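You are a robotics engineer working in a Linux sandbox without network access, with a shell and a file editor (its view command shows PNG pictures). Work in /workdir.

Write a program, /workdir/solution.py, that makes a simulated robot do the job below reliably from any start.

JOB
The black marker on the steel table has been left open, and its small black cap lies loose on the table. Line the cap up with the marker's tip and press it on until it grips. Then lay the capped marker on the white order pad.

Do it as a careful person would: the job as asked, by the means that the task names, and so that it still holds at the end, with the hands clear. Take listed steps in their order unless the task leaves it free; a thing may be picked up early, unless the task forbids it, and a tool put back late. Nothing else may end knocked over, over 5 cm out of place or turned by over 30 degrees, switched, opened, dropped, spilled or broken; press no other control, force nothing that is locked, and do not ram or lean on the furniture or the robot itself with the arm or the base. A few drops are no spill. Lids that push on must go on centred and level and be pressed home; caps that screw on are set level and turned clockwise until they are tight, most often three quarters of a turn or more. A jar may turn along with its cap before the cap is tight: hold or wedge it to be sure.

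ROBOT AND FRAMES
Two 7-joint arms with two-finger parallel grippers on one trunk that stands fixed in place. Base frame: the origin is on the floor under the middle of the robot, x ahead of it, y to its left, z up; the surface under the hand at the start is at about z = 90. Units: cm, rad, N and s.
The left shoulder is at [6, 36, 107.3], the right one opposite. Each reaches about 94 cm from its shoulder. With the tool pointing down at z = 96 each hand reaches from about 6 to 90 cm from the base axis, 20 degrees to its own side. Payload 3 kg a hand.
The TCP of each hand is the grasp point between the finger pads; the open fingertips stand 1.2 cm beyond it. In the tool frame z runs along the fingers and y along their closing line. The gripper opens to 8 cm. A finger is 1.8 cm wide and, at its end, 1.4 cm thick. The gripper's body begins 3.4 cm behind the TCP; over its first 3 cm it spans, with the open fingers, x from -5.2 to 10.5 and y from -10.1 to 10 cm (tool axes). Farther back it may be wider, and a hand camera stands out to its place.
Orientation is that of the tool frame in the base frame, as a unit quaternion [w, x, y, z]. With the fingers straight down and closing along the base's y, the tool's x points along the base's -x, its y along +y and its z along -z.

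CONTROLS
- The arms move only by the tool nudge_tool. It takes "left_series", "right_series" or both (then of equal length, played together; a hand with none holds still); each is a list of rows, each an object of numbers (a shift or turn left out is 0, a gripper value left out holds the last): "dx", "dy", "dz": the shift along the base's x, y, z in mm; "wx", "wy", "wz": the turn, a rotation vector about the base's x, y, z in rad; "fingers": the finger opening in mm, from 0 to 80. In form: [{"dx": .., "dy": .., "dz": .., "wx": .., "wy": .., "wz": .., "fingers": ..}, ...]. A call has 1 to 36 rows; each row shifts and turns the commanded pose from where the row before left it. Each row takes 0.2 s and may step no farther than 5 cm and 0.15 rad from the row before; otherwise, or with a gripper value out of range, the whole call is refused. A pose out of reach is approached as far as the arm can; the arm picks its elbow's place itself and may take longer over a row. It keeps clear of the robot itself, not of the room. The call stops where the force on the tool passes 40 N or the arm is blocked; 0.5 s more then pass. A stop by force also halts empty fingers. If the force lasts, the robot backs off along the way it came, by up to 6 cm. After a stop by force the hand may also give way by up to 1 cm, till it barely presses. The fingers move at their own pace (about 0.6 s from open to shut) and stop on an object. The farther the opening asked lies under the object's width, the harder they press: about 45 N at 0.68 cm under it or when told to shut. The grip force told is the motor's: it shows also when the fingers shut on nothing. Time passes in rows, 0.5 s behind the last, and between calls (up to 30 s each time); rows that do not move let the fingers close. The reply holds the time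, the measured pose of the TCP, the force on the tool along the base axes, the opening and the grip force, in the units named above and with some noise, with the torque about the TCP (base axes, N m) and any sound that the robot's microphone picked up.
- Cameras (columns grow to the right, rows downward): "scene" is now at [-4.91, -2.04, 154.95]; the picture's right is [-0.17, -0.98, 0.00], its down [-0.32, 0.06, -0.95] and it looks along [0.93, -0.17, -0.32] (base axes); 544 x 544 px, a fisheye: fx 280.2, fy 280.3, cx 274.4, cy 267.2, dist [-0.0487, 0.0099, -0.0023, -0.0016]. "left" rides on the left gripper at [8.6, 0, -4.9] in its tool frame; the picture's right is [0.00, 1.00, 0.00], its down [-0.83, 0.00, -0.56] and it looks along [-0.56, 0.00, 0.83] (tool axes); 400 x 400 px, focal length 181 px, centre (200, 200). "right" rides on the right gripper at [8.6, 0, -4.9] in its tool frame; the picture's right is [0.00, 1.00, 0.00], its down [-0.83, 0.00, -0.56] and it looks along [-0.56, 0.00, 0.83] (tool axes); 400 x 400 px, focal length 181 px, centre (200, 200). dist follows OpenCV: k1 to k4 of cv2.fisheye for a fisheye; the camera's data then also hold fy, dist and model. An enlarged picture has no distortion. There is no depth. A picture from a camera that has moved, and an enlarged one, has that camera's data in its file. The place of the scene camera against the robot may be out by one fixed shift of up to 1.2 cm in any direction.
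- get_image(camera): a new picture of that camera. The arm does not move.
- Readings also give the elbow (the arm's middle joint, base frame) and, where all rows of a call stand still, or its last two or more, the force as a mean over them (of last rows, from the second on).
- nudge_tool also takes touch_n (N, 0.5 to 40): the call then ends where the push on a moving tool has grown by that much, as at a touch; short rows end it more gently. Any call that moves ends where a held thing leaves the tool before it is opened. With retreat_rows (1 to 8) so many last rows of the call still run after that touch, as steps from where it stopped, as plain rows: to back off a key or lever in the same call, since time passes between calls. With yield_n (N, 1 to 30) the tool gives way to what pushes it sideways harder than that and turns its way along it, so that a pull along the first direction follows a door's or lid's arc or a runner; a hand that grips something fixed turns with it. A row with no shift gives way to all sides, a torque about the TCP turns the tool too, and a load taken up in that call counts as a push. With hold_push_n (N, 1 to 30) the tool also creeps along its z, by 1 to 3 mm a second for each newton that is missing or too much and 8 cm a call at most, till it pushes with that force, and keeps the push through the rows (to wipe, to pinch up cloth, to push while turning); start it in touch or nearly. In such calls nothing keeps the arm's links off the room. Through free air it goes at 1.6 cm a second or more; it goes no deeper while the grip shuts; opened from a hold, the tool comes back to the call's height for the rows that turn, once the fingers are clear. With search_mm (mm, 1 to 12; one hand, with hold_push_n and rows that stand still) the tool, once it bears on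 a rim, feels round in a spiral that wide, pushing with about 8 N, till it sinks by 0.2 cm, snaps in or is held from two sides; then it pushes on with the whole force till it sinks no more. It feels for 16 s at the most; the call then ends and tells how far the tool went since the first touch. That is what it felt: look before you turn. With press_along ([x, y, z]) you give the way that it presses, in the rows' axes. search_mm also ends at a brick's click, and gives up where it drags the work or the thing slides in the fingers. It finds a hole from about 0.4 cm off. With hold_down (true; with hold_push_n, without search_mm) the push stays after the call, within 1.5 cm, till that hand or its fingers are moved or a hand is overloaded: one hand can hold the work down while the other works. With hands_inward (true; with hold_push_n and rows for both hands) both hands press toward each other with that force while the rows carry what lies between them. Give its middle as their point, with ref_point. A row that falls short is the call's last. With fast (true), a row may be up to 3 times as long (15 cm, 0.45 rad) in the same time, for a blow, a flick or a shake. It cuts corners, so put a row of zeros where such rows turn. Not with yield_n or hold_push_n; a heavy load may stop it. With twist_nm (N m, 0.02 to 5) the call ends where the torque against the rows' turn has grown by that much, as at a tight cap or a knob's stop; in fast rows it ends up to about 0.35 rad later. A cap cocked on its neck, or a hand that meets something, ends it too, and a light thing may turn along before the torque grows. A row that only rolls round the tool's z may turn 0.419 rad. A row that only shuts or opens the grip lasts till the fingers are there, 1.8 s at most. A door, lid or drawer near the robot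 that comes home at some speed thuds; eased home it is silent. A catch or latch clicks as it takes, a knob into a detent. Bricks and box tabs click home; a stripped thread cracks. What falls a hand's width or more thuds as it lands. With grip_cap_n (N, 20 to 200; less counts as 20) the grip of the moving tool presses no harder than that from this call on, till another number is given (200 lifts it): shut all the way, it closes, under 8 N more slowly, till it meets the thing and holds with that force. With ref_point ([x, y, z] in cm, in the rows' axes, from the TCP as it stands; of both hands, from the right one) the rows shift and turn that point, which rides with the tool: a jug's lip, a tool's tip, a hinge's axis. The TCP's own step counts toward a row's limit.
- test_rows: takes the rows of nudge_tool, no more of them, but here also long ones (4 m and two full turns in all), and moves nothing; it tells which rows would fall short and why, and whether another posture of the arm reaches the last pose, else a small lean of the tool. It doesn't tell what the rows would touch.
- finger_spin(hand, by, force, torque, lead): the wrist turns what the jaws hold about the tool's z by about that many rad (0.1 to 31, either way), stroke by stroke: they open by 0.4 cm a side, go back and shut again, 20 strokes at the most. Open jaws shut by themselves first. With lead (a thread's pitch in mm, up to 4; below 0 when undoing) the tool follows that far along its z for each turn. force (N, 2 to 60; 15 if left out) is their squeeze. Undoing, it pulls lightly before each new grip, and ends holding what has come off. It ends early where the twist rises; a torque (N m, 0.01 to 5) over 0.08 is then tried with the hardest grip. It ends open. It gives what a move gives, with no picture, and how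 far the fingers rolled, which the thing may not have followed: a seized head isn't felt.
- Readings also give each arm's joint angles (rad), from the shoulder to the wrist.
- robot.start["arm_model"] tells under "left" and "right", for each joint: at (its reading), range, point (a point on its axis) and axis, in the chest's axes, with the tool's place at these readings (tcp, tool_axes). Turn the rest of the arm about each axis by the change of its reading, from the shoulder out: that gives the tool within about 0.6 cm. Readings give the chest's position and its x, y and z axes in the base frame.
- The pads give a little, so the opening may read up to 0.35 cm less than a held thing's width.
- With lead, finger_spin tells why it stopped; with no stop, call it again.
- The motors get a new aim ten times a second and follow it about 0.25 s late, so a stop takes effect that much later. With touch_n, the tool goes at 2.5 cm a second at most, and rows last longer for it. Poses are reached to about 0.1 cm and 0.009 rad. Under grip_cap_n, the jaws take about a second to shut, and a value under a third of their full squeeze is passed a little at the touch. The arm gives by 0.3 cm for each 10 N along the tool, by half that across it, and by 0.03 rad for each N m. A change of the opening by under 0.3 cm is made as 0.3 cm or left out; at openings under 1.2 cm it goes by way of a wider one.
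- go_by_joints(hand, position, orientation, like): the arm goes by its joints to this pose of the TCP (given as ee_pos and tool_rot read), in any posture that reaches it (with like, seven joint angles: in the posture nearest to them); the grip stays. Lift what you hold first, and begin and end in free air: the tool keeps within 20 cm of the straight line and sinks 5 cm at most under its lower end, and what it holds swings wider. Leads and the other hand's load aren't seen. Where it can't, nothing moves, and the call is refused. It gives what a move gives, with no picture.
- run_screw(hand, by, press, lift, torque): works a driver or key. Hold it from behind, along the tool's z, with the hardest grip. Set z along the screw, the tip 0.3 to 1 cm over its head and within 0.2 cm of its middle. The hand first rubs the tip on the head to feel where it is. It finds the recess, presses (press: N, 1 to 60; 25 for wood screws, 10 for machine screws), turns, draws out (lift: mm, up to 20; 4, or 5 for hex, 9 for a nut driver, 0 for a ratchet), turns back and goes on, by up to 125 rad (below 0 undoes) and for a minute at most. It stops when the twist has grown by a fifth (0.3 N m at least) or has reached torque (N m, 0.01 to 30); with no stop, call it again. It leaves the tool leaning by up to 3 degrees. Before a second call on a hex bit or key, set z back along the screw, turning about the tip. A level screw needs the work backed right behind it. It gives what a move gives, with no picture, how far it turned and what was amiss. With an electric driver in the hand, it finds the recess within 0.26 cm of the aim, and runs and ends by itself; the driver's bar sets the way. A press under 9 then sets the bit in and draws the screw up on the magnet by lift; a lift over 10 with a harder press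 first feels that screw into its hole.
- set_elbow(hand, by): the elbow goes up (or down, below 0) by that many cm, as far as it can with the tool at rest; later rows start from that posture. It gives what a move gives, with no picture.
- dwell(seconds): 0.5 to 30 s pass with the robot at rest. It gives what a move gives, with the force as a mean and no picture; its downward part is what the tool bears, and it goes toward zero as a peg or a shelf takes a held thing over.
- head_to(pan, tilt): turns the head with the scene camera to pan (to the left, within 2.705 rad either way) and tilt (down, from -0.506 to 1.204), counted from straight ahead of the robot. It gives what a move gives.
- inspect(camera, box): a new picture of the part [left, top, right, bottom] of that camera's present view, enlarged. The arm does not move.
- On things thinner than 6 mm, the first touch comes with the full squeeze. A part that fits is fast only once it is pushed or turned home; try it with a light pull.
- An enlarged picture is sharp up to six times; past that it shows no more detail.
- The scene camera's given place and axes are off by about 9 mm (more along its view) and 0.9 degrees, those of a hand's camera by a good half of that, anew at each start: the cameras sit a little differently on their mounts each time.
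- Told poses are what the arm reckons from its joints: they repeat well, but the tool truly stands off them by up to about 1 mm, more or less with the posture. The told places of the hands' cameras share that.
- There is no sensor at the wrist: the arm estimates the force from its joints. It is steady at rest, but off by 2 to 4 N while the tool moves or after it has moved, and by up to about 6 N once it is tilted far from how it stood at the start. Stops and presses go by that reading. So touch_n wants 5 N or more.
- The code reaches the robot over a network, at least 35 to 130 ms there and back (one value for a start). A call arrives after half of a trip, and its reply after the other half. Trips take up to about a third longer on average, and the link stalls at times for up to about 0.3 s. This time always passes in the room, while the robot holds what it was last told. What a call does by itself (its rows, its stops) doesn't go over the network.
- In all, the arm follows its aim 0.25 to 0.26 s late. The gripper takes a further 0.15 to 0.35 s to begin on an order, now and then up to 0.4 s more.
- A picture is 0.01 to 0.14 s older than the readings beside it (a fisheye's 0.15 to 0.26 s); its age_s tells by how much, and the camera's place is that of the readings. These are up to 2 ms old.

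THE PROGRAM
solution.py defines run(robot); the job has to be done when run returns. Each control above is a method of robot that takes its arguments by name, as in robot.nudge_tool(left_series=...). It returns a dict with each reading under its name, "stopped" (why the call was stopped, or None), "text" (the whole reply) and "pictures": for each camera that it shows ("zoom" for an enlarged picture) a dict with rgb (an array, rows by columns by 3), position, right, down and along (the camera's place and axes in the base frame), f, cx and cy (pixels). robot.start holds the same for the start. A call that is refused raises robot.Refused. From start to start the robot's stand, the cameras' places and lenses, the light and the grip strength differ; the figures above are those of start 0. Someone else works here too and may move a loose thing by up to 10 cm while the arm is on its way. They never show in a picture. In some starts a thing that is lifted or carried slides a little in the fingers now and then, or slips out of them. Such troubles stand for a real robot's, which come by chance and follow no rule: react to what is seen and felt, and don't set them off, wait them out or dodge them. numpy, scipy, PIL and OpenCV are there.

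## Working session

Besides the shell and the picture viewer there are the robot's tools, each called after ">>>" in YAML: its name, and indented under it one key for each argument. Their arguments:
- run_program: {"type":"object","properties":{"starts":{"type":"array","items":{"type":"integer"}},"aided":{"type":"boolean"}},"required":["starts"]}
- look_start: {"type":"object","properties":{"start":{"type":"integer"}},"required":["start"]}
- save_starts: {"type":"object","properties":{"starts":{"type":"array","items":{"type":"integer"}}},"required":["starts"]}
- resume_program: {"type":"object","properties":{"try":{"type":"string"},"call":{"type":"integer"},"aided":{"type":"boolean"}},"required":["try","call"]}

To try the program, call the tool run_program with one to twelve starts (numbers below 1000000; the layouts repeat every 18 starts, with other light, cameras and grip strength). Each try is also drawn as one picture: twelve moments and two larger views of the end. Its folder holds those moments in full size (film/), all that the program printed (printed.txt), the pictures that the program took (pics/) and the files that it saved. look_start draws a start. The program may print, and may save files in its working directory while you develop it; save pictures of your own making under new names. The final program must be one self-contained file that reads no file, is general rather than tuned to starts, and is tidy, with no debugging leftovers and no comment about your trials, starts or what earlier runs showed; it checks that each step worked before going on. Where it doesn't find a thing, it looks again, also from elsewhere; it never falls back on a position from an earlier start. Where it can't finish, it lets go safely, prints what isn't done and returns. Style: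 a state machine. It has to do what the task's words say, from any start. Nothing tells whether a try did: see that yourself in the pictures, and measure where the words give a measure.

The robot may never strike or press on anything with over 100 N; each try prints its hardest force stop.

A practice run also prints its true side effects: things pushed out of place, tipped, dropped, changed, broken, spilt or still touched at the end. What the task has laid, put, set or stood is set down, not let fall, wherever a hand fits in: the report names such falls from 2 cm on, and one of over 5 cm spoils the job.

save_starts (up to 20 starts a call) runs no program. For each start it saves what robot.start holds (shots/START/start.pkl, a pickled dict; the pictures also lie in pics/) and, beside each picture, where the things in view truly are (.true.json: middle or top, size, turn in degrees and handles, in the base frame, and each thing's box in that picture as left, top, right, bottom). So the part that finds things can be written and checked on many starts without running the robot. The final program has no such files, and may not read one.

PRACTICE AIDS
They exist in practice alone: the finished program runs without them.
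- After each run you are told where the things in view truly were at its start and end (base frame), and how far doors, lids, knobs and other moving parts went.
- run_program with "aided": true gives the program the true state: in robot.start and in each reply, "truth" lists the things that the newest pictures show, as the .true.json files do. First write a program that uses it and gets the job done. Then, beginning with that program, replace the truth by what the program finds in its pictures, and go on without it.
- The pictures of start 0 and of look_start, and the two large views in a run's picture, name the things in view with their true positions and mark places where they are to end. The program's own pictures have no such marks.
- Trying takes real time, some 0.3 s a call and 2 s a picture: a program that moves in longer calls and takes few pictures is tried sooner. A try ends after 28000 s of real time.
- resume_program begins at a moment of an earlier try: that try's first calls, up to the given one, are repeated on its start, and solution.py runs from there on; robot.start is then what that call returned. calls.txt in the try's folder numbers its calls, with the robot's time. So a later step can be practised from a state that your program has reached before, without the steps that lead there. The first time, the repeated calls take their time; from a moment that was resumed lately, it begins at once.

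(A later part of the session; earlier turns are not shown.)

>>> run_program:
  starts: [122,123,124,125,126,127]
  aided: true

```text
start 122: the program ran to its end; ended at 866 s after 836 calls; force stops 0; side effects: marker/cap tipped; picture: runs/027_start122/film.png
truly, at the start (base frame, cm): marker middle [69.3, -9.5, 90.7], turned -78.0 degrees; order pad middle [65.8, 11.8, 90.7], turned -66.0 degrees; back wall panel middle [65.4, -34.8, 92.5], turned to -0.1 degrees (shut 83.0, open 0.0); back wall panel middle [65.9, -35.1, 92.4], turned to -0.1 degrees (shut 83.0, open 0.0); stiff spare blank middle [63.6, -36.1, 92.2], turned -62.0 degrees; stiff spare blank middle [63.6, -35.8, 92.0], turned -61.0 degrees; stiff spare blank middle [63.4, -35.9, 91.9], turned -62.0 degrees; corner tab middle [59.9, -24.0, 92.3], turned to -0.0 degrees (shut 89.0, open 0.0); stiff spare blank middle [63.5, -35.9, 91.9], turned -63.0 degrees; corner tab middle [60.3, -23.8, 92.4], turned to -0.0 degrees (shut 89.0, open 0.0); corner tab middle [59.8, -23.5, 92.5], turned to 0.0 degrees (shut 89.0, open 0.0); corner tab middle [60.0, -23.5, 92.5], turned to -0.0 degrees (shut 89.0, open 0.0); corner tab middle [59.6, -23.9, 92.3], turned to 0.0 degrees (shut 89.0, open 0.0); stiff spare blank middle [63.5, -36.3, 91.6], turned -64.0 degrees; stiff spare blank middle [63.5, -35.7, 91.2], turned -62.0 degrees; stiff spare blank middle [63.6, -36.0, 91.3], turned -63.0 degrees
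truly, at the end (base frame, cm): marker middle [63.8, -8.9, 90.7], turned -109.0 degrees; order pad middle [65.8, 11.8, 90.7], turned -66.0 degrees; corner tab middle [43.3, -32.0, 92.5], turned to 0.0 degrees (shut 89.0, open 0.0); corner tab middle [43.5, -31.7, 92.5], turned to 0.0 degrees (shut 89.0, open 0.0); corner tab middle [43.2, -32.5, 92.3], turned to 0.0 degrees (shut 89.0, open 0.0); side wall panel middle [51.6, -27.9, 92.5], turned to -0.0 degrees (shut 80.0, open 0.0); side wall panel middle [51.8, -27.8, 92.5], turned to -0.0 degrees (shut 80.0, open 0.0); box lid middle [62.9, 33.2, 96.1], turned to 98.4 degrees (shut 98.0, open 0.0); front wall panel middle [49.1, -43.1, 92.5], turned to 0.0 degrees (shut 83.0, open 0.0); front wall panel middle [49.0, -43.5, 92.3], turned to 0.0 degrees (shut 83.0, open 0.0); blue-backed box blank middle [57.3, -39.0, 92.5], turned -63.0 degrees; fried-chicken box middle [65.8, 34.4, 95.9], turned -67.0 degrees; corner tab middle [59.8, -23.5, 92.5], turned to 0.0 degrees (shut 89.0, open 0.0); stiff spare blank middle [63.4, -35.9, 91.9], turned -62.0 degrees; stiff spare blank middle [63.6, -35.8, 92.0], turned -61.0 degrees; stiff spare blank middle [63.5, -36.3, 91.6], turned -64.0 degrees
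truly, parts that move: back wall panel turns from 83 (shut) to 0 (open) degrees: -0.1 at the start, -0.1 to -0.1 on the way, -0.1 at the end; back wall panel turns from 83 (shut) to 0 (open) degrees: -0.1 at the start, -0.1 to -0.1 on the way, -0.1 at the end; corner tab turns from 89 (shut) to 0 (open) degrees: -0 at the start, -0 to -0 on the way, -0 at the end; corner tab turns from 89 (shut) to 0 (open) degrees: -0 at the start, -0 to -0 on the way, -0 at the end; corner tab turns from 89 (shut) to 0 (open) degrees: 0 at the start, 0 to 0 on the way, 0 at the end; corner tab turns from 89 (shut) to 0 (open) degrees: -0 at the start, -0 to -0 on the way, -0 at the end; corner tab turns from 89 (shut) to 0 (open) degrees: 0 at the start, 0 to 0 on the way, 0 at the end; box lid turns from 98 (shut) to 0 (open) degrees: 98.4 at the start, 98.4 to 98.4 on the way, 98.4 at the end

start 123: the program ran to its end; ended at 217 s after 964 calls; force stops 0; side effects: marker/cap tipped; picture: runs/027_start123/film.png
truly, at the start (base frame, cm): marker middle [69.3, -9.5, 90.7], turned -78.0 degrees; order pad middle [65.8, 11.8, 90.7], turned -66.0 degrees; box lid middle [62.9, 33.2, 96.1], turned to 98.4 degrees (shut 98.0, open 0.0); lid side flap middle [67.7, -19.8, 92.5], turned to -0.0 degrees (shut 101.0, open 0.0); corner tab middle [60.0, -23.5, 92.5], turned to -0.0 degrees (shut 89.0, open 0.0); corner tab middle [59.8, -23.5, 92.5], turned to 0.0 degrees (shut 89.0, open 0.0); corner tab middle [60.3, -23.8, 92.4], turned to -0.0 degrees (shut 89.0, open 0.0); lid side flap middle [68.0, -20.4, 92.3], turned to -0.0 degrees (shut 101.0, open 0.0); lid side flap middle [67.6, -20.1, 92.3], turned to 0.0 degrees (shut 101.0, open 0.0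); corner tab middle [59.9, -24.0, 92.3], turned to -0.0 degrees (shut 89.0, open 0.0); corner tab middle [59.6, -23.9, 92.3], turned to 0.0 degrees (shut 89.0, open 0.0); fried-chicken box middle [65.8, 34.4, 95.9], turned -67.0 degrees; back wall panel middle [65.4, -34.8, 92.5], turned to -0.1 degrees (shut 83.0, open 0.0); box lid middle [74.1, -30.3, 92.5], turned to 0.0 degrees (shut 97.0, open 0.0); back wall panel middle [65.9, -35.1, 92.4], turned to -0.1 degrees (shut 83.0, open 0.0); box lid middle [74.3, -30.4, 92.4], turned to 0.0 degrees (shut 97.0, open 0.0)
truly, at the end (base frame, cm): marker middle [71.0, -19.8, 93.3], turned -90.0 degrees; order pad middle [65.8, 11.8, 90.7], turned -66.0 degrees; marker cap middle [61.2, 8.2, 91.4], turned 10.0 degrees; lid side flap middle [68.1, -19.8, 92.5], turned to -0.1 degrees (shut 101.0, open 0.0); lid side flap middle [67.7, -20.1, 92.3], turned to -0.0 degrees (shut 101.0, open 0.0); lid side flap middle [68.2, -20.4, 92.3], turned to -0.0 degrees (shut 101.0, open 0.0); corner tab middle [60.3, -23.4, 92.5], turned to 0.0 degrees (shut 89.0, open 0.0); corner tab middle [60.5, -23.7, 92.4], turned to 0.0 degrees (shut 89.0, open 0.0); corner tab middle [60.1, -23.4, 92.5], turned to 0.1 degrees (shut 89.0, open 0.0); corner tab middle [60.1, -24.0, 92.3], turned to 0.0 degrees (shut 89.0, open 0.0); corner tab middle [59.7, -23.9, 92.3], turned to 0.0 degrees (shut 89.0, open 0.0); box lid middle [74.3, -30.4, 92.5], turned to 0.0 degrees (shut 97.0, open 0.0); frosted bottle middle [75.9, 1.7, 99.4], turned -70.0 degrees; back wall panel middle [65.6, -34.8, 92.5], turned to -0.1 degrees (shut 83.0, open 0.0); side wall panel middle [52.0, -27.7, 92.5], turned to 0.0 degrees (shut 80.0, open 0.0); side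 wall panel middle [52.3, -28.0, 92.4], turned to 0.0 degrees (shut 80.0, open 0.0)
truly, parts that move: box lid turns from 98 (shut) to 0 (open) degrees: 98.4 at the start, 98.4 to 98.4 on the way, 98.4 at the end; lid side flap turns from 101 (shut) to 0 (open) degrees: -0 at the start, -0 to -0 on the way, -0 at the end; corner tab turns from 89 (shut) to 0 (open) degrees: -0 at the start, -0 to 0.1 on the way, 0.1 at the end; corner tab turns from 89 (shut) to 0 (open) degrees: 0 at the start, 0 to 0 on the way, 0 at the end; corner tab turns from 89 (shut) to 0 (open) degrees: -0 at the start, -0 to -0 on the way, -0 at the end; lid side flap turns from 101 (shut) to 0 (open) degrees: -0 at the start, -0 to -0 on the way, -0 at the end; lid side flap turns from 101 (shut) to 0 (open) degrees: 0 at the start, 0 to 0 on the way, 0 at the end; corner tab turns from 89 (shut) to 0 (open) degrees: -0 at the start, -0 to -0 on the way, -0 at the end

start 124: the program ran to its end; ended at 480 s after 456 calls; force stops 0; side effects: marker/cap tipped; picture: runs/027_start124/film.png
truly, at the start (base frame, cm): marker middle [69.3, -9.5, 90.7], turned -78.0 degrees; order pad middle [65.8, 11.8, 90.7], turned -66.0 degrees; box lid middle [62.9, 33.2, 96.1], turned to 98.4 degrees (shut 98.0, open 0.0); fried-chicken box middle [65.8, 34.4, 95.9], turned -67.0 degrees; side wall panel middle [51.6, -27.9, 92.5], turned to -0.0 degrees (shut 80.0, open 0.0); side wall panel middle [51.8, -27.8, 92.5], turned to -0.0 degrees (shut 80.0, open 0.0); side wall panel middle [51.5, -28.4, 92.3], turned to 0.0 degrees (shut 80.0, open 0.0); corner tab middle [59.8, -23.5, 92.5], turned to 0.0 degrees (shut 89.0, open 0.0); corner tab middle [60.0,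 -23.5, 92.5], turned to -0.0 degrees (shut 89.0, open 0.0); corner tab middle [43.5, -31.7, 92.5], turned to 0.0 degrees (shut 89.0, open 0.0); corner tab middle [43.7, -32.1, 92.4], turned to 0.0 degrees (shut 89.0, open 0.0); corner tab middle [43.3, -32.0, 92.5], turned to 0.0 degrees (shut 89.0, open 0.0); corner tab middle [43.2, -32.5, 92.3], turned to 0.0 degrees (shut 89.0, open 0.0); blue-backed box blank middle [57.3, -39.0, 92.5], turned -63.0 degrees; stiff spare blank middle [63.6, -36.1, 92.2], turned -62.0 degrees; stiff spare blank middle [63.4, -35.9, 91.9], turned -62.0 degrees
truly, at the end (base frame, cm): marker middle [68.1, -9.0, 90.7], turned -71.0 degrees; order pad middle [65.8, 11.8, 90.7], turned -66.0 degrees; corner tab middle [43.3, -32.0, 92.5], turned to 0.0 degrees (shut 89.0, open 0.0); corner tab middle [43.5, -31.7, 92.5], turned to 0.0 degrees (shut 89.0, open 0.0); corner tab middle [43.2, -32.5, 92.3], turned to 0.0 degrees (shut 89.0, open 0.0); side wall panel middle [51.6, -27.9, 92.5], turned to -0.0 degrees (shut 80.0, open 0.0); side wall panel middle [51.8, -27.8, 92.5], turned to -0.0 degrees (shut 80.0, open 0.0); box lid middle [62.9, 33.2, 96.1], turned to 98.4 degrees (shut 98.0, open 0.0); front wall panel middle [49.1, -43.1, 92.5], turned to 0.0 degrees (shut 83.0, open 0.0); front wall panel middle [49.0, -43.5, 92.3], turned to 0.0 degrees (shut 83.0, open 0.0); blue-backed box blank middle [57.3, -39.0, 92.5], turned -63.0 degrees; fried-chicken box middle [65.8, 34.4, 95.9], turned -67.0 degrees; corner tab middle [59.8, -23.5, 92.5], turned to 0.0 degrees (shut 89.0, open 0.0); stiff spare blank middle [63.6, -36.1, 92.2], turned -62.0 degrees; stiff spare blank middle [63.5, -36.1, 92.0], turned -63.0 degrees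; stiff spare blank middle [63.4, -35.9, 91.9], turned -62.0 degrees
truly, parts that move: box lid turns from 98 (shut) to 0 (open) degrees: 98.4 at the start, 98.4 to 98.4 on the way, 98.4 at the end; side wall panel turns from 80 (shut) to 0 (open) degrees: -0 at the start, -0 to -0 on the way, -0 at the end; side wall panel turns from 80 (shut) to 0 (open) degrees: -0 at the start, -0 to -0 on the way, -0 at the end; side wall panel turns from 80 (shut) to 0 (open) degrees: 0 at the start, 0 to 0 on the way, 0 at the end; corner tab turns from 89 (shut) to 0 (open) degrees: 0 at the start, 0 to 0 on the way, 0 at the end; corner tab turns from 89 (shut) to 0 (open) degrees: -0 at the start, -0 to -0 on the way, -0 at the end; corner tab turns from 89 (shut) to 0 (open) degrees: 0 at the start, 0 to 0 on the way, 0 at the end; corner tab turns from 89 (shut) to 0 (open) degrees: 0 at the start, 0 to 0 on the way, 0 at the end

start 125: the program ran to its end; ended at 315 s after 292 calls; force stops 0; side effects: none; picture: runs/027_start125/film.png
truly, at the start (base frame, cm): marker middle [69.3, -9.5, 90.7], turned -78.0 degrees; order pad middle [65.8, 11.8, 90.7], turned -66.0 degrees; side wall panel middle [51.6, -27.9, 92.5], turned to -0.0 degrees (shut 80.0, open 0.0); side wall panel middle [51.8, -27.8, 92.5], turned to -0.0 degrees (shut 80.0, open 0.0); side wall panel middle [51.5, -28.4, 92.3], turned to 0.0 degrees (shut 80.0, open 0.0); corner tab middle [43.5, -31.7, 92.5], turned to 0.0 degrees (shut 89.0, open 0.0); corner tab middle [43.3, -32.0, 92.5], turned to 0.0 degrees (shut 89.0, open 0.0); corner tab middle [43.7, -32.1, 92.4], turned to 0.0 degrees (shut 89.0, open 0.0); corner tab middle [43.2, -32.5, 92.3], turned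 to 0.0 degrees (shut 89.0, open 0.0); box lid middle [62.9, 33.2, 96.1], turned to 98.4 degrees (shut 98.0, open 0.0); corner tab middle [59.8, -23.5, 92.5], turned to 0.0 degrees (shut 89.0, open 0.0); fried-chicken box middle [65.8, 34.4, 95.9], turned -67.0 degrees; blue-backed box blank middle [57.3, -39.0, 92.5], turned -63.0 degrees; front wall panel middle [49.1, -43.1, 92.5], turned to 0.0 degrees (shut 83.0, open 0.0); front wall panel middle [49.0, -43.5, 92.3], turned to 0.0 degrees (shut 83.0, open 0.0); front wall panel middle [49.2, -43.6, 92.3], turned to 0.0 degrees (shut 83.0, open 0.0)
truly, at the end (base frame, cm): marker middle [64.5, 11.4, 91.5], turned -85.0 degrees; order pad middle [66.0, 11.9, 90.7], turned -66.0 degrees; corner tab middle [43.3, -32.0, 92.5], turned to 0.0 degrees (shut 89.0, open 0.0); corner tab middle [43.5, -31.7, 92.5], turned to 0.0 degrees (shut 89.0, open 0.0); corner tab middle [43.2, -32.5, 92.3], turned to 0.0 degrees (shut 89.0, open 0.0); side wall panel middle [51.6, -27.9, 92.5], turned to -0.0 degrees (shut 80.0, open 0.0); side wall panel middle [51.8, -27.8, 92.5], turned to -0.0 degrees (shut 80.0, open 0.0); box lid middle [62.9, 33.2, 96.1], turned to 98.4 degrees (shut 98.0, open 0.0); front wall panel middle [49.1, -43.1, 92.5], turned to 0.0 degrees (shut 83.0, open 0.0); front wall panel middle [49.0, -43.5, 92.3], turned to 0.0 degrees (shut 83.0, open 0.0); blue-backed box blank middle [57.3, -39.0, 92.5], turned -63.0 degrees; fried-chicken box middle [65.8, 34.4, 95.9], turned -67.0 degrees; corner tab middle [59.8, -23.5, 92.5], turned to 0.0 degrees (shut 89.0, open 0.0); stiff spare blank middle [63.4, -35.9, 91.9], turned -62.0 degrees; stiff spare blank middle [63.6, -35.8, 92.0], turned -61.0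 degrees; lid side flap middle [68.5, 25.8, 96.5], turned to 99.4 degrees (shut 104.0, open 0.0)
truly, parts that move: side wall panel turns from 80 (shut) to 0 (open) degrees: -0 at the start, -0 to -0 on the way, -0 at the end; side wall panel turns from 80 (shut) to 0 (open) degrees: -0 at the start, -0 to -0 on the way, -0 at the end; side wall panel turns from 80 (shut) to 0 (open) degrees: 0 at the start, 0 to 0 on the way, 0 at the end; corner tab turns from 89 (shut) to 0 (open) degrees: 0 at the start, 0 to 0 on the way, 0 at the end; corner tab turns from 89 (shut) to 0 (open) degrees: 0 at the start, 0 to 0 on the way, 0 at the end; corner tab turns from 89 (shut) to 0 (open) degrees: 0 at the start, 0 to 0 on the way, 0 at the end; corner tab turns from 89 (shut) to 0 (open) degrees: 0 at the start, 0 to 0 on the way, 0 at the end; box lid turns from 98 (shut) to 0 (open) degrees: 98.4 at the start, 98.4 to 98.4 on the way, 98.4 at the end

start 126: the program ran to its end; ended at 297 s after 328 calls; force stops 0; side effects: none; picture: runs/027_start126/film.png
truly, at the start (base frame, cm): marker middle [69.3, -14.5, 90.7], turned -78.0 degrees; order pad middle [65.8, 6.8, 90.7], turned -66.0 degrees; box lid middle [62.9, 28.2, 96.1], turned to 98.4 degrees (shut 98.0, open 0.0); fried-chicken box middle [65.8, 29.4, 95.9], turned -67.0 degrees; corner tab middle [59.8, -28.5, 92.5], turned to 0.0 degrees (shut 89.0, open 0.0); corner tab middle [60.0, -28.5, 92.5], turned to -0.0 degrees (shut 89.0, open 0.0); corner tab middle [59.9, -29.0, 92.3], turned to -0.0 degrees (shut 89.0, open 0.0); corner tab middle [59.6, -28.9, 92.3], turned to 0.0 degrees (shut 89.0, open 0.0); lid side flap middle [67.7, -24.8, 92.5], turned to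 -0.0 degrees (shut 101.0, open 0.0); lid side flap middle [67.6, -25.1, 92.3], turned to 0.0 degrees (shut 101.0, open 0.0); lid side flap middle [68.0, -25.4, 92.3], turned to -0.0 degrees (shut 101.0, open 0.0); side wall panel middle [51.8, -32.8, 92.5], turned to -0.0 degrees (shut 80.0, open 0.0); side wall panel middle [52.1, -33.1, 92.4], turned to -0.0 degrees (shut 80.0, open 0.0); side wall panel middle [51.6, -32.9, 92.5], turned to -0.0 degrees (shut 80.0, open 0.0); marker cap middle [62.1, -11.0, 92.1], turned -90.0 degrees; side wall panel middle [51.5, -33.4, 92.3], turned to 0.0 degrees (shut 80.0, open 0.0)
truly, at the end (base frame, cm): marker middle [63.7, 5.5, 91.5], turned 81.0 degrees; order pad middle [65.8, 6.8, 90.7], turned -66.0 degrees; corner tab middle [43.3, -37.0, 92.5], turned to 0.0 degrees (shut 89.0, open 0.0); corner tab middle [43.5, -36.7, 92.5], turned to 0.0 degrees (shut 89.0, open 0.0); side wall panel middle [51.6, -32.9, 92.5], turned to -0.0 degrees (shut 80.0, open 0.0); side wall panel middle [51.8, -32.8, 92.5], turned to -0.0 degrees (shut 80.0, open 0.0); corner tab middle [43.2, -37.5, 92.3], turned to 0.0 degrees (shut 89.0, open 0.0); box lid middle [62.9, 28.2, 96.1], turned to 98.4 degrees (shut 98.0, open 0.0); corner tab middle [59.8, -28.5, 92.5], turned to 0.0 degrees (shut 89.0, open 0.0); front wall panel middle [49.1, -48.1, 92.5], turned to 0.0 degrees (shut 83.0, open 0.0); fried-chicken box middle [65.8, 29.4, 95.9], turned -67.0 degrees; blue-backed box blank middle [57.3, -44.0, 92.5], turned -63.0 degrees; front wall panel middle [49.0, -48.5, 92.3], turned to 0.0 degrees (shut 83.0, open 0.0); stiff spare blank middle [63.4, -40.9, 91.9], turned -62.0 degrees; stiff spare blank middle [63.6, -40.8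, 92.0], turned -61.0 degrees; stiff spare blank middle [63.5, -41.3, 91.6], turned -64.0 degrees
truly, parts that move: box lid turns from 98 (shut) to 0 (open) degrees: 98.4 at the start, 98.4 to 98.4 on the way, 98.4 at the end; corner tab turns from 89 (shut) to 0 (open) degrees: 0 at the start, 0 to 0 on the way, 0 at the end; corner tab turns from 89 (shut) to 0 (open) degrees: -0 at the start, -0 to -0 on the way, -0 at the end; corner tab turns from 89 (shut) to 0 (open) degrees: -0 at the start, -0 to -0 on the way, -0 at the end; corner tab turns from 89 (shut) to 0 (open) degrees: 0 at the start, 0 to 0 on the way, 0 at the end; lid side flap turns from 101 (shut) to 0 (open) degrees: -0 at the start, -0 to -0 on the way, -0 at the end; lid side flap turns from 101 (shut) to 0 (open) degrees: 0 at the start, 0 to 0 on the way, 0 at the end; lid side flap turns from 101 (shut) to 0 (open) degrees: -0 at the start, -0 to -0 on the way, -0 at the end

start 127: the program ran to its end; ended at 595 s after 607 calls; force stops 0; side effects: marker/cap tipped; picture: runs/027_start127/film.png
truly, at the start (base frame, cm): marker middle [74.3, -9.5, 90.7], turned -78.0 degrees; order pad middle [70.8, 11.8, 90.7], turned -66.0 degrees; box lid middle [67.9, 33.2, 96.1], turned to 98.4 degrees (shut 98.0, open 0.0); fried-chicken box middle [70.8, 34.4, 95.9], turned -67.0 degrees; side wall panel middle [56.6, -27.9, 92.5], turned to -0.0 degrees (shut 80.0, open 0.0); side wall panel middle [56.8, -27.8, 92.5], turned to -0.0 degrees (shut 80.0, open 0.0); side wall panel middle [56.5, -28.4, 92.3], turned to 0.0 degrees (shut 80.0, open 0.0); corner tab middle [48.5, -31.7, 92.5], turned to 0.0 degrees (shut 89.0, open 0.0); corner tab middle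 [48.3, -32.0, 92.5], turned to 0.0 degrees (shut 89.0, open 0.0); corner tab middle [48.7, -32.1, 92.4], turned to 0.0 degrees (shut 89.0, open 0.0); corner tab middle [48.2, -32.5, 92.3], turned to 0.0 degrees (shut 89.0, open 0.0); corner tab middle [64.8, -23.5, 92.5], turned to 0.0 degrees (shut 89.0, open 0.0); blue-backed box blank middle [62.3, -39.0, 92.5], turned -63.0 degrees; front wall panel middle [54.1, -43.1, 92.5], turned to 0.0 degrees (shut 83.0, open 0.0); front wall panel middle [54.0, -43.5, 92.3], turned to 0.0 degrees (shut 83.0, open 0.0); stiff spare blank middle [68.4, -35.9, 91.9], turned -62.0 degrees
truly, at the end (base frame, cm): marker middle [72.8, -9.1, 90.7], turned -71.0 degrees; order pad middle [70.8, 11.8, 90.7], turned -66.0 degrees; corner tab middle [48.3, -32.0, 92.5], turned to 0.0 degrees (shut 89.0, open 0.0); corner tab middle [48.5, -31.7, 92.5], turned to 0.0 degrees (shut 89.0, open 0.0); corner tab middle [48.2, -32.5, 92.3], turned to 0.0 degrees (shut 89.0, open 0.0); side wall panel middle [56.6, -27.9, 92.5], turned to -0.0 degrees (shut 80.0, open 0.0); front wall panel middle [54.1, -43.1, 92.5], turned to 0.0 degrees (shut 83.0, open 0.0); front wall panel middle [54.0, -43.5, 92.3], turned to 0.0 degrees (shut 83.0, open 0.0); box lid middle [67.9, 33.2, 96.1], turned to 98.4 degrees (shut 98.0, open 0.0); blue-backed box blank middle [62.3, -39.0, 92.5], turned -63.0 degrees; corner tab middle [64.8, -23.5, 92.5], turned to 0.0 degrees (shut 89.0, open 0.0); fried-chicken box middle [70.8, 34.4, 95.9], turned -67.0 degrees; stiff spare blank middle [68.4, -35.9, 91.9], turned -62.0 degrees; stiff spare blank middle [68.6, -35.8, 92.0], turned -61.0 degrees; stiff spare blank middle [68.5, -36.3, 91.6], turned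 -64.0 degrees; stiff spare blank middle [68.3, -35.8, 91.1], turned -62.0 degrees
truly, parts that move: box lid turns from 98 (shut) to 0 (open) degrees: 98.4 at the start, 98.4 to 98.4 on the way, 98.4 at the end; side wall panel turns from 80 (shut) to 0 (open) degrees: -0 at the start, -0 to -0 on the way, -0 at the end; side wall panel turns from 80 (shut) to 0 (open) degrees: -0 at the start, -0 to -0 on the way, -0 at the end; side wall panel turns from 80 (shut) to 0 (open) degrees: 0 at the start, 0 to 0 on the way, 0 at the end; corner tab turns from 89 (shut) to 0 (open) degrees: 0 at the start, 0 to 0 on the way, 0 at the end; corner tab turns from 89 (shut) to 0 (open) degrees: 0 at the start, 0 to 0 on the way, 0 at the end; corner tab turns from 89 (shut) to 0 (open) degrees: 0 at the start, 0 to 0 on the way, 0 at the end; corner tab turns from 89 (shut) to 0 (open) degrees: 0 at the start, 0 to 0 on the way, 0 at the end
```

```bash
cd /workdir; for s in 122 123 124 125 126 127; do echo == $s; grep -E '^[A-Z]' runs/027_start$s/printed.txt | cut -c1-130 | uniq -c | head -14; done
```

```text
== 122
      1 DROPPED from [ 60.7    4.56 103.83] [([63.8, -1.6, 90.9], 90)]
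      1 LINE_UP: the part has slipped out of the left hand
      3 TAKE_CAP: there is no room to take the part with the left hand
      1 TAKE_CAP: there is no room to put the part down
      1 DROPPED from [ 59.38   4.99 108.26] [([60.8, 5.2, 91.4], 90)]
      1 LINE_UP: the part has slipped out of the left hand
      3 TAKE_CAP: there is no room to look from above
      1 DROPPED from [ 63.9    7.42 103.14] [([67.2, 3.4, 90.9], 90)]
      1 LINE_UP: the part has slipped out of the left hand
     12 TAKE_CAP: there is no room to take the part with the left hand
      1 Not done: putting the cap on the marker and laying it on the order pad.
== 123
      1 TAKE_MARKER: the part has slipped out of the right hand
      1 TAKE_MARKER: there is no room to put the part down
      1 DROPPED from [ 61.9    5.25 108.09] [([61.5, 8.3, 91.4], 90)]
      1 LINE_UP: the part has slipped out of the left hand
      1 TAKE_CAP: there is no room to put the part down
      2 LINE_UP: there is no room to join the parts
      1 START_OVER: there is no room to put the part down
      3 LINE_UP: there is no room to join the parts
      1 START_OVER: there is no room to put the part down
      3 LINE_UP: there is no room to join the parts
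      2 START_OVER: there is no room to put the part down
      3 LINE_UP: there is no room to join the parts
      1 START_OVER: there is no room to put the part down
      1 Not done: putting the cap on the marker and laying it on the order pad.
== 124
      1 DROPPED from [ 62.21   7.59 100.35] [([64.9, 4.0, 91.3], 103)]
      1 LINE_UP: the part has slipped out of the left hand
     12 TAKE_CAP: there is no room to take the part with the left hand
      1 Not done: putting the cap on the marker and laying it on the order pad.
== 125
      1 DROPPED from [ 61.93   5.41 103.26] [([60.8, 7.0, 91.4], 90)]
      1 LINE_UP: the part has slipped out of the left hand
      1 DROPPED from [60.64  6.9  95.08] [([60.6, 6.9, 91.4], 90)]
      1 TAKE_CAP: the part has slipped out of the left hand
      1 DROPPED from [60.32  6.82 95.02] [([60.3, 6.8, 91.4], 90)]
      1 TAKE_CAP: the part has slipped out of the left hand
      1 The capped marker lies on the order pad.
== 126
      1 DROPPED from [ 62.05   0.89 100.73] [([61.9, -0.3, 92.8], 0)]
      1 LINE_UP: the part has slipped out of the left hand
      1 DROPPED from [ 62.05   0.96 100.28] [([60.9, 3.2, 91.4], 90)]
      1 LINE_UP: the part has slipped out of the left hand
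      1 DROPPED from [ 63.93   1.08 103.44] [([61.7, -6.2, 90.9], 90)]
      1 LINE_UP: the part has slipped out of the left hand
      1 TAKE_CAP: there is no room to put the part down
      1 The capped marker lies on the order pad.
== 127
      1 DROPPED from [ 67.1    7.5  100.33] [([67.5, 5.4, 91.5], 90)]
      1 LINE_UP: the part has slipped out of the left hand
      1 TAKE_CAP: there is no room to put the part down
      1 DROPPED from [ 69.12   7.94 104.55] [([76.0, 5.4, 90.9], 90)]
      1 LINE_UP: the part has slipped out of the left hand
      6 TAKE_CAP: there is no room to take the part with the left hand
      1 SURVEY: the cap is not to be seen
      6 TAKE_CAP: there is no room to take the part with the left hand
      1 Not done: putting the cap on the marker and laying it on the order pad.
```

```bash
cd /workdir && ls && wc -l src/*.py && cat build.sh && cat src/e_poses.py src/d_room.py
```

```text
base.py
build.sh
cal.pkl
cloud.pkl
collect.py
dat.py
dev.py
devlog.py
kin.py
lg.sh
meas.py
mont.py
pics
runs
sc_capped.py
sc_drop.py
sc_line.py
sc_neg.py
sc_slot.py
shots
solution.py
src
start0
t_bot.py
t_cal.py
t_capfit.py
t_dbg.py
t_dbg2.py
t_feat.py
t_find.py
t_find2.py
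t_finger.py
t_finger2.py
t_ghost.py
t_grasp.py
t_hand.py
t_held.py
t_lab.py
t_list.py
t_loc.py
t_meas.py
t_meas2.py
t_moved.py
t_moves.py
t_mprof.py
t_pad.py
t_prof.py
t_relocate.py
t_room.py
t_sc.py
t_sc2.py
t_sc3.py
t_set.py
t_show.py
t_slot.py
t_st.py
t_v.py
t_v2.py
v.png
   86 src/a_geometry.py
  243 src/b_fit.py
  308 src/c_find.py
   86 src/d_held.py
   67 src/d_room.py
  111 src/e_poses.py
  139 src/f_arms.py
  294 src/g_skills.py
  301 src/h_job.py
 1635 total
#!/bin/bash
# build.sh [final | scenario file]
cd /workdir
if [ "$1" = final ]; then cat src/*.py > solution.py; else cat src/*.py devlog.py $1 > solution.py; fi
python -c "import ast;ast.parse(open('solution.py').read())" && python -B -c "import solution" && wc -l solution.py
# ---------------------------------------------------------------------------------------------
# The hand, and the poses in which it takes, joins and puts down the parts
# ---------------------------------------------------------------------------------------------
FINGER = [[(-0.9, 0.9), (0, 1.4), (-1.3, 1.1)], [(-1, 1), (0.6, 2.05), (-2.1, -1.1)], [(-1, 1), (0.6, 2.7), (-3.4, -1.9)]]
PALM = [[(-2.1, 2.1), (-10.1, 10.1), (-10.4, -3.6)], [(-5.2, -2), (-1.75, 1.75), (-7.7, -4)]]
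CAMERA = [[(7, 10.6), (-2, 2), (-7.6, -4.2)], [(2, 7), (-0.7, 0.7), (-10, -6)]]
WRIST = [[(-4.5, 4.5), (-2.6, 2.6), (-24, -10)], [(-2.6, 2.6), (-4.5, 4.5), (-24, -10)],
         [(-7, -2), (-7.5, -2), (-14.5, -10.5)]]
MOST_HEADING = 2.1


def fingers(opening):
    return [[x, sorted(side * (opening / 2 + np.array(y))), z] for x, y, z in FINGER for side in (1, -1)]


def whole_hand(opening):
    return Boxes(fingers(opening) + PALM + CAMERA + WRIST)


@lru_cache(maxsize=None)
def hand_surface(opening):
    return whole_hand(opening).surface(1.3)


def facing(heading, position=(0, 0, 0), lean=0.0):
    """The tool pointing down, its camera looking toward the heading; a lean raises the camera's side."""
    return aimed(position, -Z, -level(heading)) @ turn(lean * Y)


def above(tool):
    """The pose from which the hand comes down to this one."""
    return pose(5.5 * Z + 2.5 * unit(tool[:3, 0] * [1, 1, 0])) @ tool


def between(start, end, step):
    """Poses from start to end, at most step apart. Turns count from pointing down, so no wrist winds up."""
    first, last = (np.concatenate([tool[:3, 3], turn_between(facing(0), tool)]) for tool in (start, end))
    length = max(np.linalg.norm((last - first)[:3]), 25 * np.linalg.norm((last - first)[3:]), 0.1 * step)
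    return [motion(first + t * (last - first)) @ facing(0) for t in span(0, 1, step / length)]


Way = namedtuple('Way', 'flip along lean')
Way.__doc__ = """How a lying part is taken: the hand's heading against the part's, where on its axis, and the lean."""
BEST_WAY = {MARKER: Way(0, -4.5, 0), CAP: Way(np.pi, -2.4, 0.75), CAPPED: Way(0, CAPPED.middle, 0)}
Grasp = namedtuple('Grasp', 'cost tool opening usable')


def lying_grasp(placed, way, room):
    point = moved(placed, way.along * Z)
    ground = max(room.ground(point), point[2] - 1.4)
    height = ground + 0.2 + 1.2 * np.cos(way.lean) + 0.9 * abs(np.sin(way.lean))
    return facing(heading_of(placed[:3, 2]) + way.flip, (*point[:2], height), way.lean)


def wrist_turn(tool):
    return abs(heading_of(-tool[:3, 0]))


def grasps(part, room):
    """The ways to take a resting part. One that is not usable only serves to shift the part."""
    shape, placed, _ = part
    if stands(placed):
        point = moved(placed, -3.3 * Z)
        point[2] = max(room.ground(point) + 3.3, point[2] - 0.6)
        return [Grasp(abs(heading) + 4 - opening, facing(heading, point), opening, True)
                for heading, opening in grid(span(-1.6, 1.6, 0.4), [4, 2.8])]
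    best, options = BEST_WAY[shape], []
    places = [z for z in best.along + 0.8 * np.arange(-9, 9) if shape.z[0] + 0.7 < z < shape.z[-1] - 0.7]
    openings = [4, 2.8] + [2.3] * (shape is not CAP)
    for flip, along, lean, opening in grid([0, np.pi], places, [-0.42, -0.3, -0.17, 0, 0.3, 0.6, 0.75], openings):
        tool = lying_grasp(placed, Way(flip, along, lean), room)
        behind, askew = best.along - along, abs(best.lean - lean)
        usable = shape is CAPPED or (flip == best.flip and -0.1 < behind < 1.7 and askew < 0.2)
        if wrist_turn(tool) < MOST_HEADING and not (shape is MARKER and along > -0.7):
            cost = (0.8 * abs(behind) + (5 * askew if usable else 10 + 5 * abs(lean)) + wrist_turn(tool)
                    + 0.4 * (4 - opening) ** 3 + 10 * max(0, shape.z[0] + 1.3 - along))
            options.append(Grasp(cost, tool, opening, usable))
    return options


def grip_on(part, tool):
    """How a part sits in the hand once the fingers have centred it; its x axis is their closing line."""
    middle = moved(inverse(tool), middle_of(part))
    axis = part.placed[:3, 2] @ tool[:3, :3]
    return aimed(middle * [1, 0, 1], axis * [1, 0, 1], Y) @ pose(-part.shape.middle * Z)


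def putting(hold, heading, point):
    """The pose of the tool at which the held part rests with its middle over this point of the ground."""
    x, _, z = hold.grip[:3, 2]
    upright = hold.shape is CAP and stands(hold.grip)
    tool = facing(heading, lean=np.arctan(-x / z if upright else z / x))
    height = hold.shape.length / 2 if upright else hold.shape.radius.max()
    return pose(point + height * Z - moved(tool @ hold.grip, hold.shape.middle * Z)) @ tool


def presented(shoulder, heading):
    """The pose of the marker for capping: its tip points across the table and a little upward."""
    return aimed(shoulder, level(heading) + np.tan(0.44) * Z, level(heading + np.pi / 2))


def opposite(marker, gap, offset=(0, 0)):
    """The pose of the cap in line with the marker, its mouth this far from the seat."""
    return marker @ aimed((*offset, gap), -Z, -Y)


def waiting(marker):
    """The pose from which the cap comes level toward the marker's tip."""
    return pose(4.5 * unit(marker[:3, 2] * [1, 1, 0])) @ opposite(marker, 4.5)


# ---------------------------------------------------------------------------------------------
# What stands about on the table
# ---------------------------------------------------------------------------------------------
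def without_strays(points):
    return points[cKDTree(points).query_ball_point(points, 1.0, return_length=True) >= 12]


def stereo_points(views):
    """Points on the edges in the first view; the others come in pairs taken to either side of it."""
    first = views[0]
    details = [np.arctan((blurred(view.grey, 0.5) - blurred(view.grey, 2.5)) / 6) for view in views]
    pixels = grid(np.arange(first.size[1]), np.arange(first.size[0]))[:, ::-1].reshape(*first.size[::-1], 2)
    rays = np.dstack([(pixels - first.centre) / first.focal, np.ones(first.grey.shape)]) @ first.camera[:3, :3].T
    nearness = np.linspace(0.002, 1 / 14, 160)
    costs = np.zeros((len(nearness), *first.grey.shape), np.float32)
    for cost, near in zip(costs, nearness):
        misfits = []
        for view, detail in zip(views[1:], details[1:]):
            places = view.project(first.eye + rays / near).astype(np.float32)
            seen = cv2.remap(detail, places, None, cv2.INTER_LINEAR, borderValue=9)
            misfits.append(blurred(np.minimum((seen - details[0]) ** 2, 1), 1.8))
        for one, other in zip(misfits[::2], misfits[1::2]):
            cost += 0.4 * np.minimum(one, other) + 0.05 * (one + other)
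    best = costs.argmin(0)
    lowest = costs.min(0)
    rival = np.where(np.abs(np.arange(len(nearness))[:, None, None] - best) > 6, costs, np.inf).min(0)
    texture = blurred(details[0] ** 2, 1.8)
    sure = (lowest < 0.4 * rival) & (lowest < 0.3 * texture) & (np.abs(details[0]) > 0.12 + 0.1 * first.noise)
    sure &= first.shows(pixels, 6) & (best > 0) & (best < len(nearness) - 1)
    before, after = (np.take_along_axis(costs, np.clip(best + k, 0, len(costs) - 1)[None], 0)[0] for k in (-1, 1))
    exact = best + 0.5 * (before - after) / np.maximum(before - 2 * lowest + after, 1e-9)
    return without_strays(first.eye + rays[sure] / np.interp(exact[sure], np.arange(len(nearness)), nearness)[:, None])


class Room:
    """The table, the pad and the things round them, from points seen on them; the parts are left out.

    Only top edges show reliably, so each point counts as a column that is the wider the higher it is.
    """

    def __init__(self, points, pad, parts):
        self.pad = pad
        self.front = np.percentile(points[np.abs(points[:, 2] - TABLE) < 1, 0], 2)
        for part in parts:
            points = points[part.shape.distance(moved(inverse(part.placed), points)) > 1.2]
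        x, _, z = points.T
        points = without_strays(points[(z > TABLE + 2) & (z < TABLE + 32) & (x > self.front - 3)])
        self.corner, self.step = np.array([35.0, -55.0, TABLE - 2]), 0.5
        heights = np.zeros((140, 220), np.float32)
        for row, column, layer in (points[points[:, 2].argsort()] - self.corner) / self.step:
            cv2.circle(heights, (round(16 * column), round(16 * row)), round(16 * 0.08 * layer), layer, -1, shift=4)
        solid = np.arange(90) < heights[..., None]
        solid[-1, -1, 0] = True
        self.field = self.step * (ndimage.distance_transform_edt(~solid) - ndimage.distance_transform_edt(solid))

    def distance(self, points):
        cells = np.moveaxis((points - self.corner) / self.step, -1, 0)
        return ndimage.map_coordinates(self.field, cells, order=1, mode='nearest')

    def within_pad(self, points):
        """How far inside the pad's border each point lies."""
        return (PAD_SIZE / 2 - np.abs(moved(inverse(self.pad), points)[..., :2])).min(-1)

    def ground(self, points):
        return TABLE + PAD_HEIGHT * (self.within_pad(points) > 0)
```

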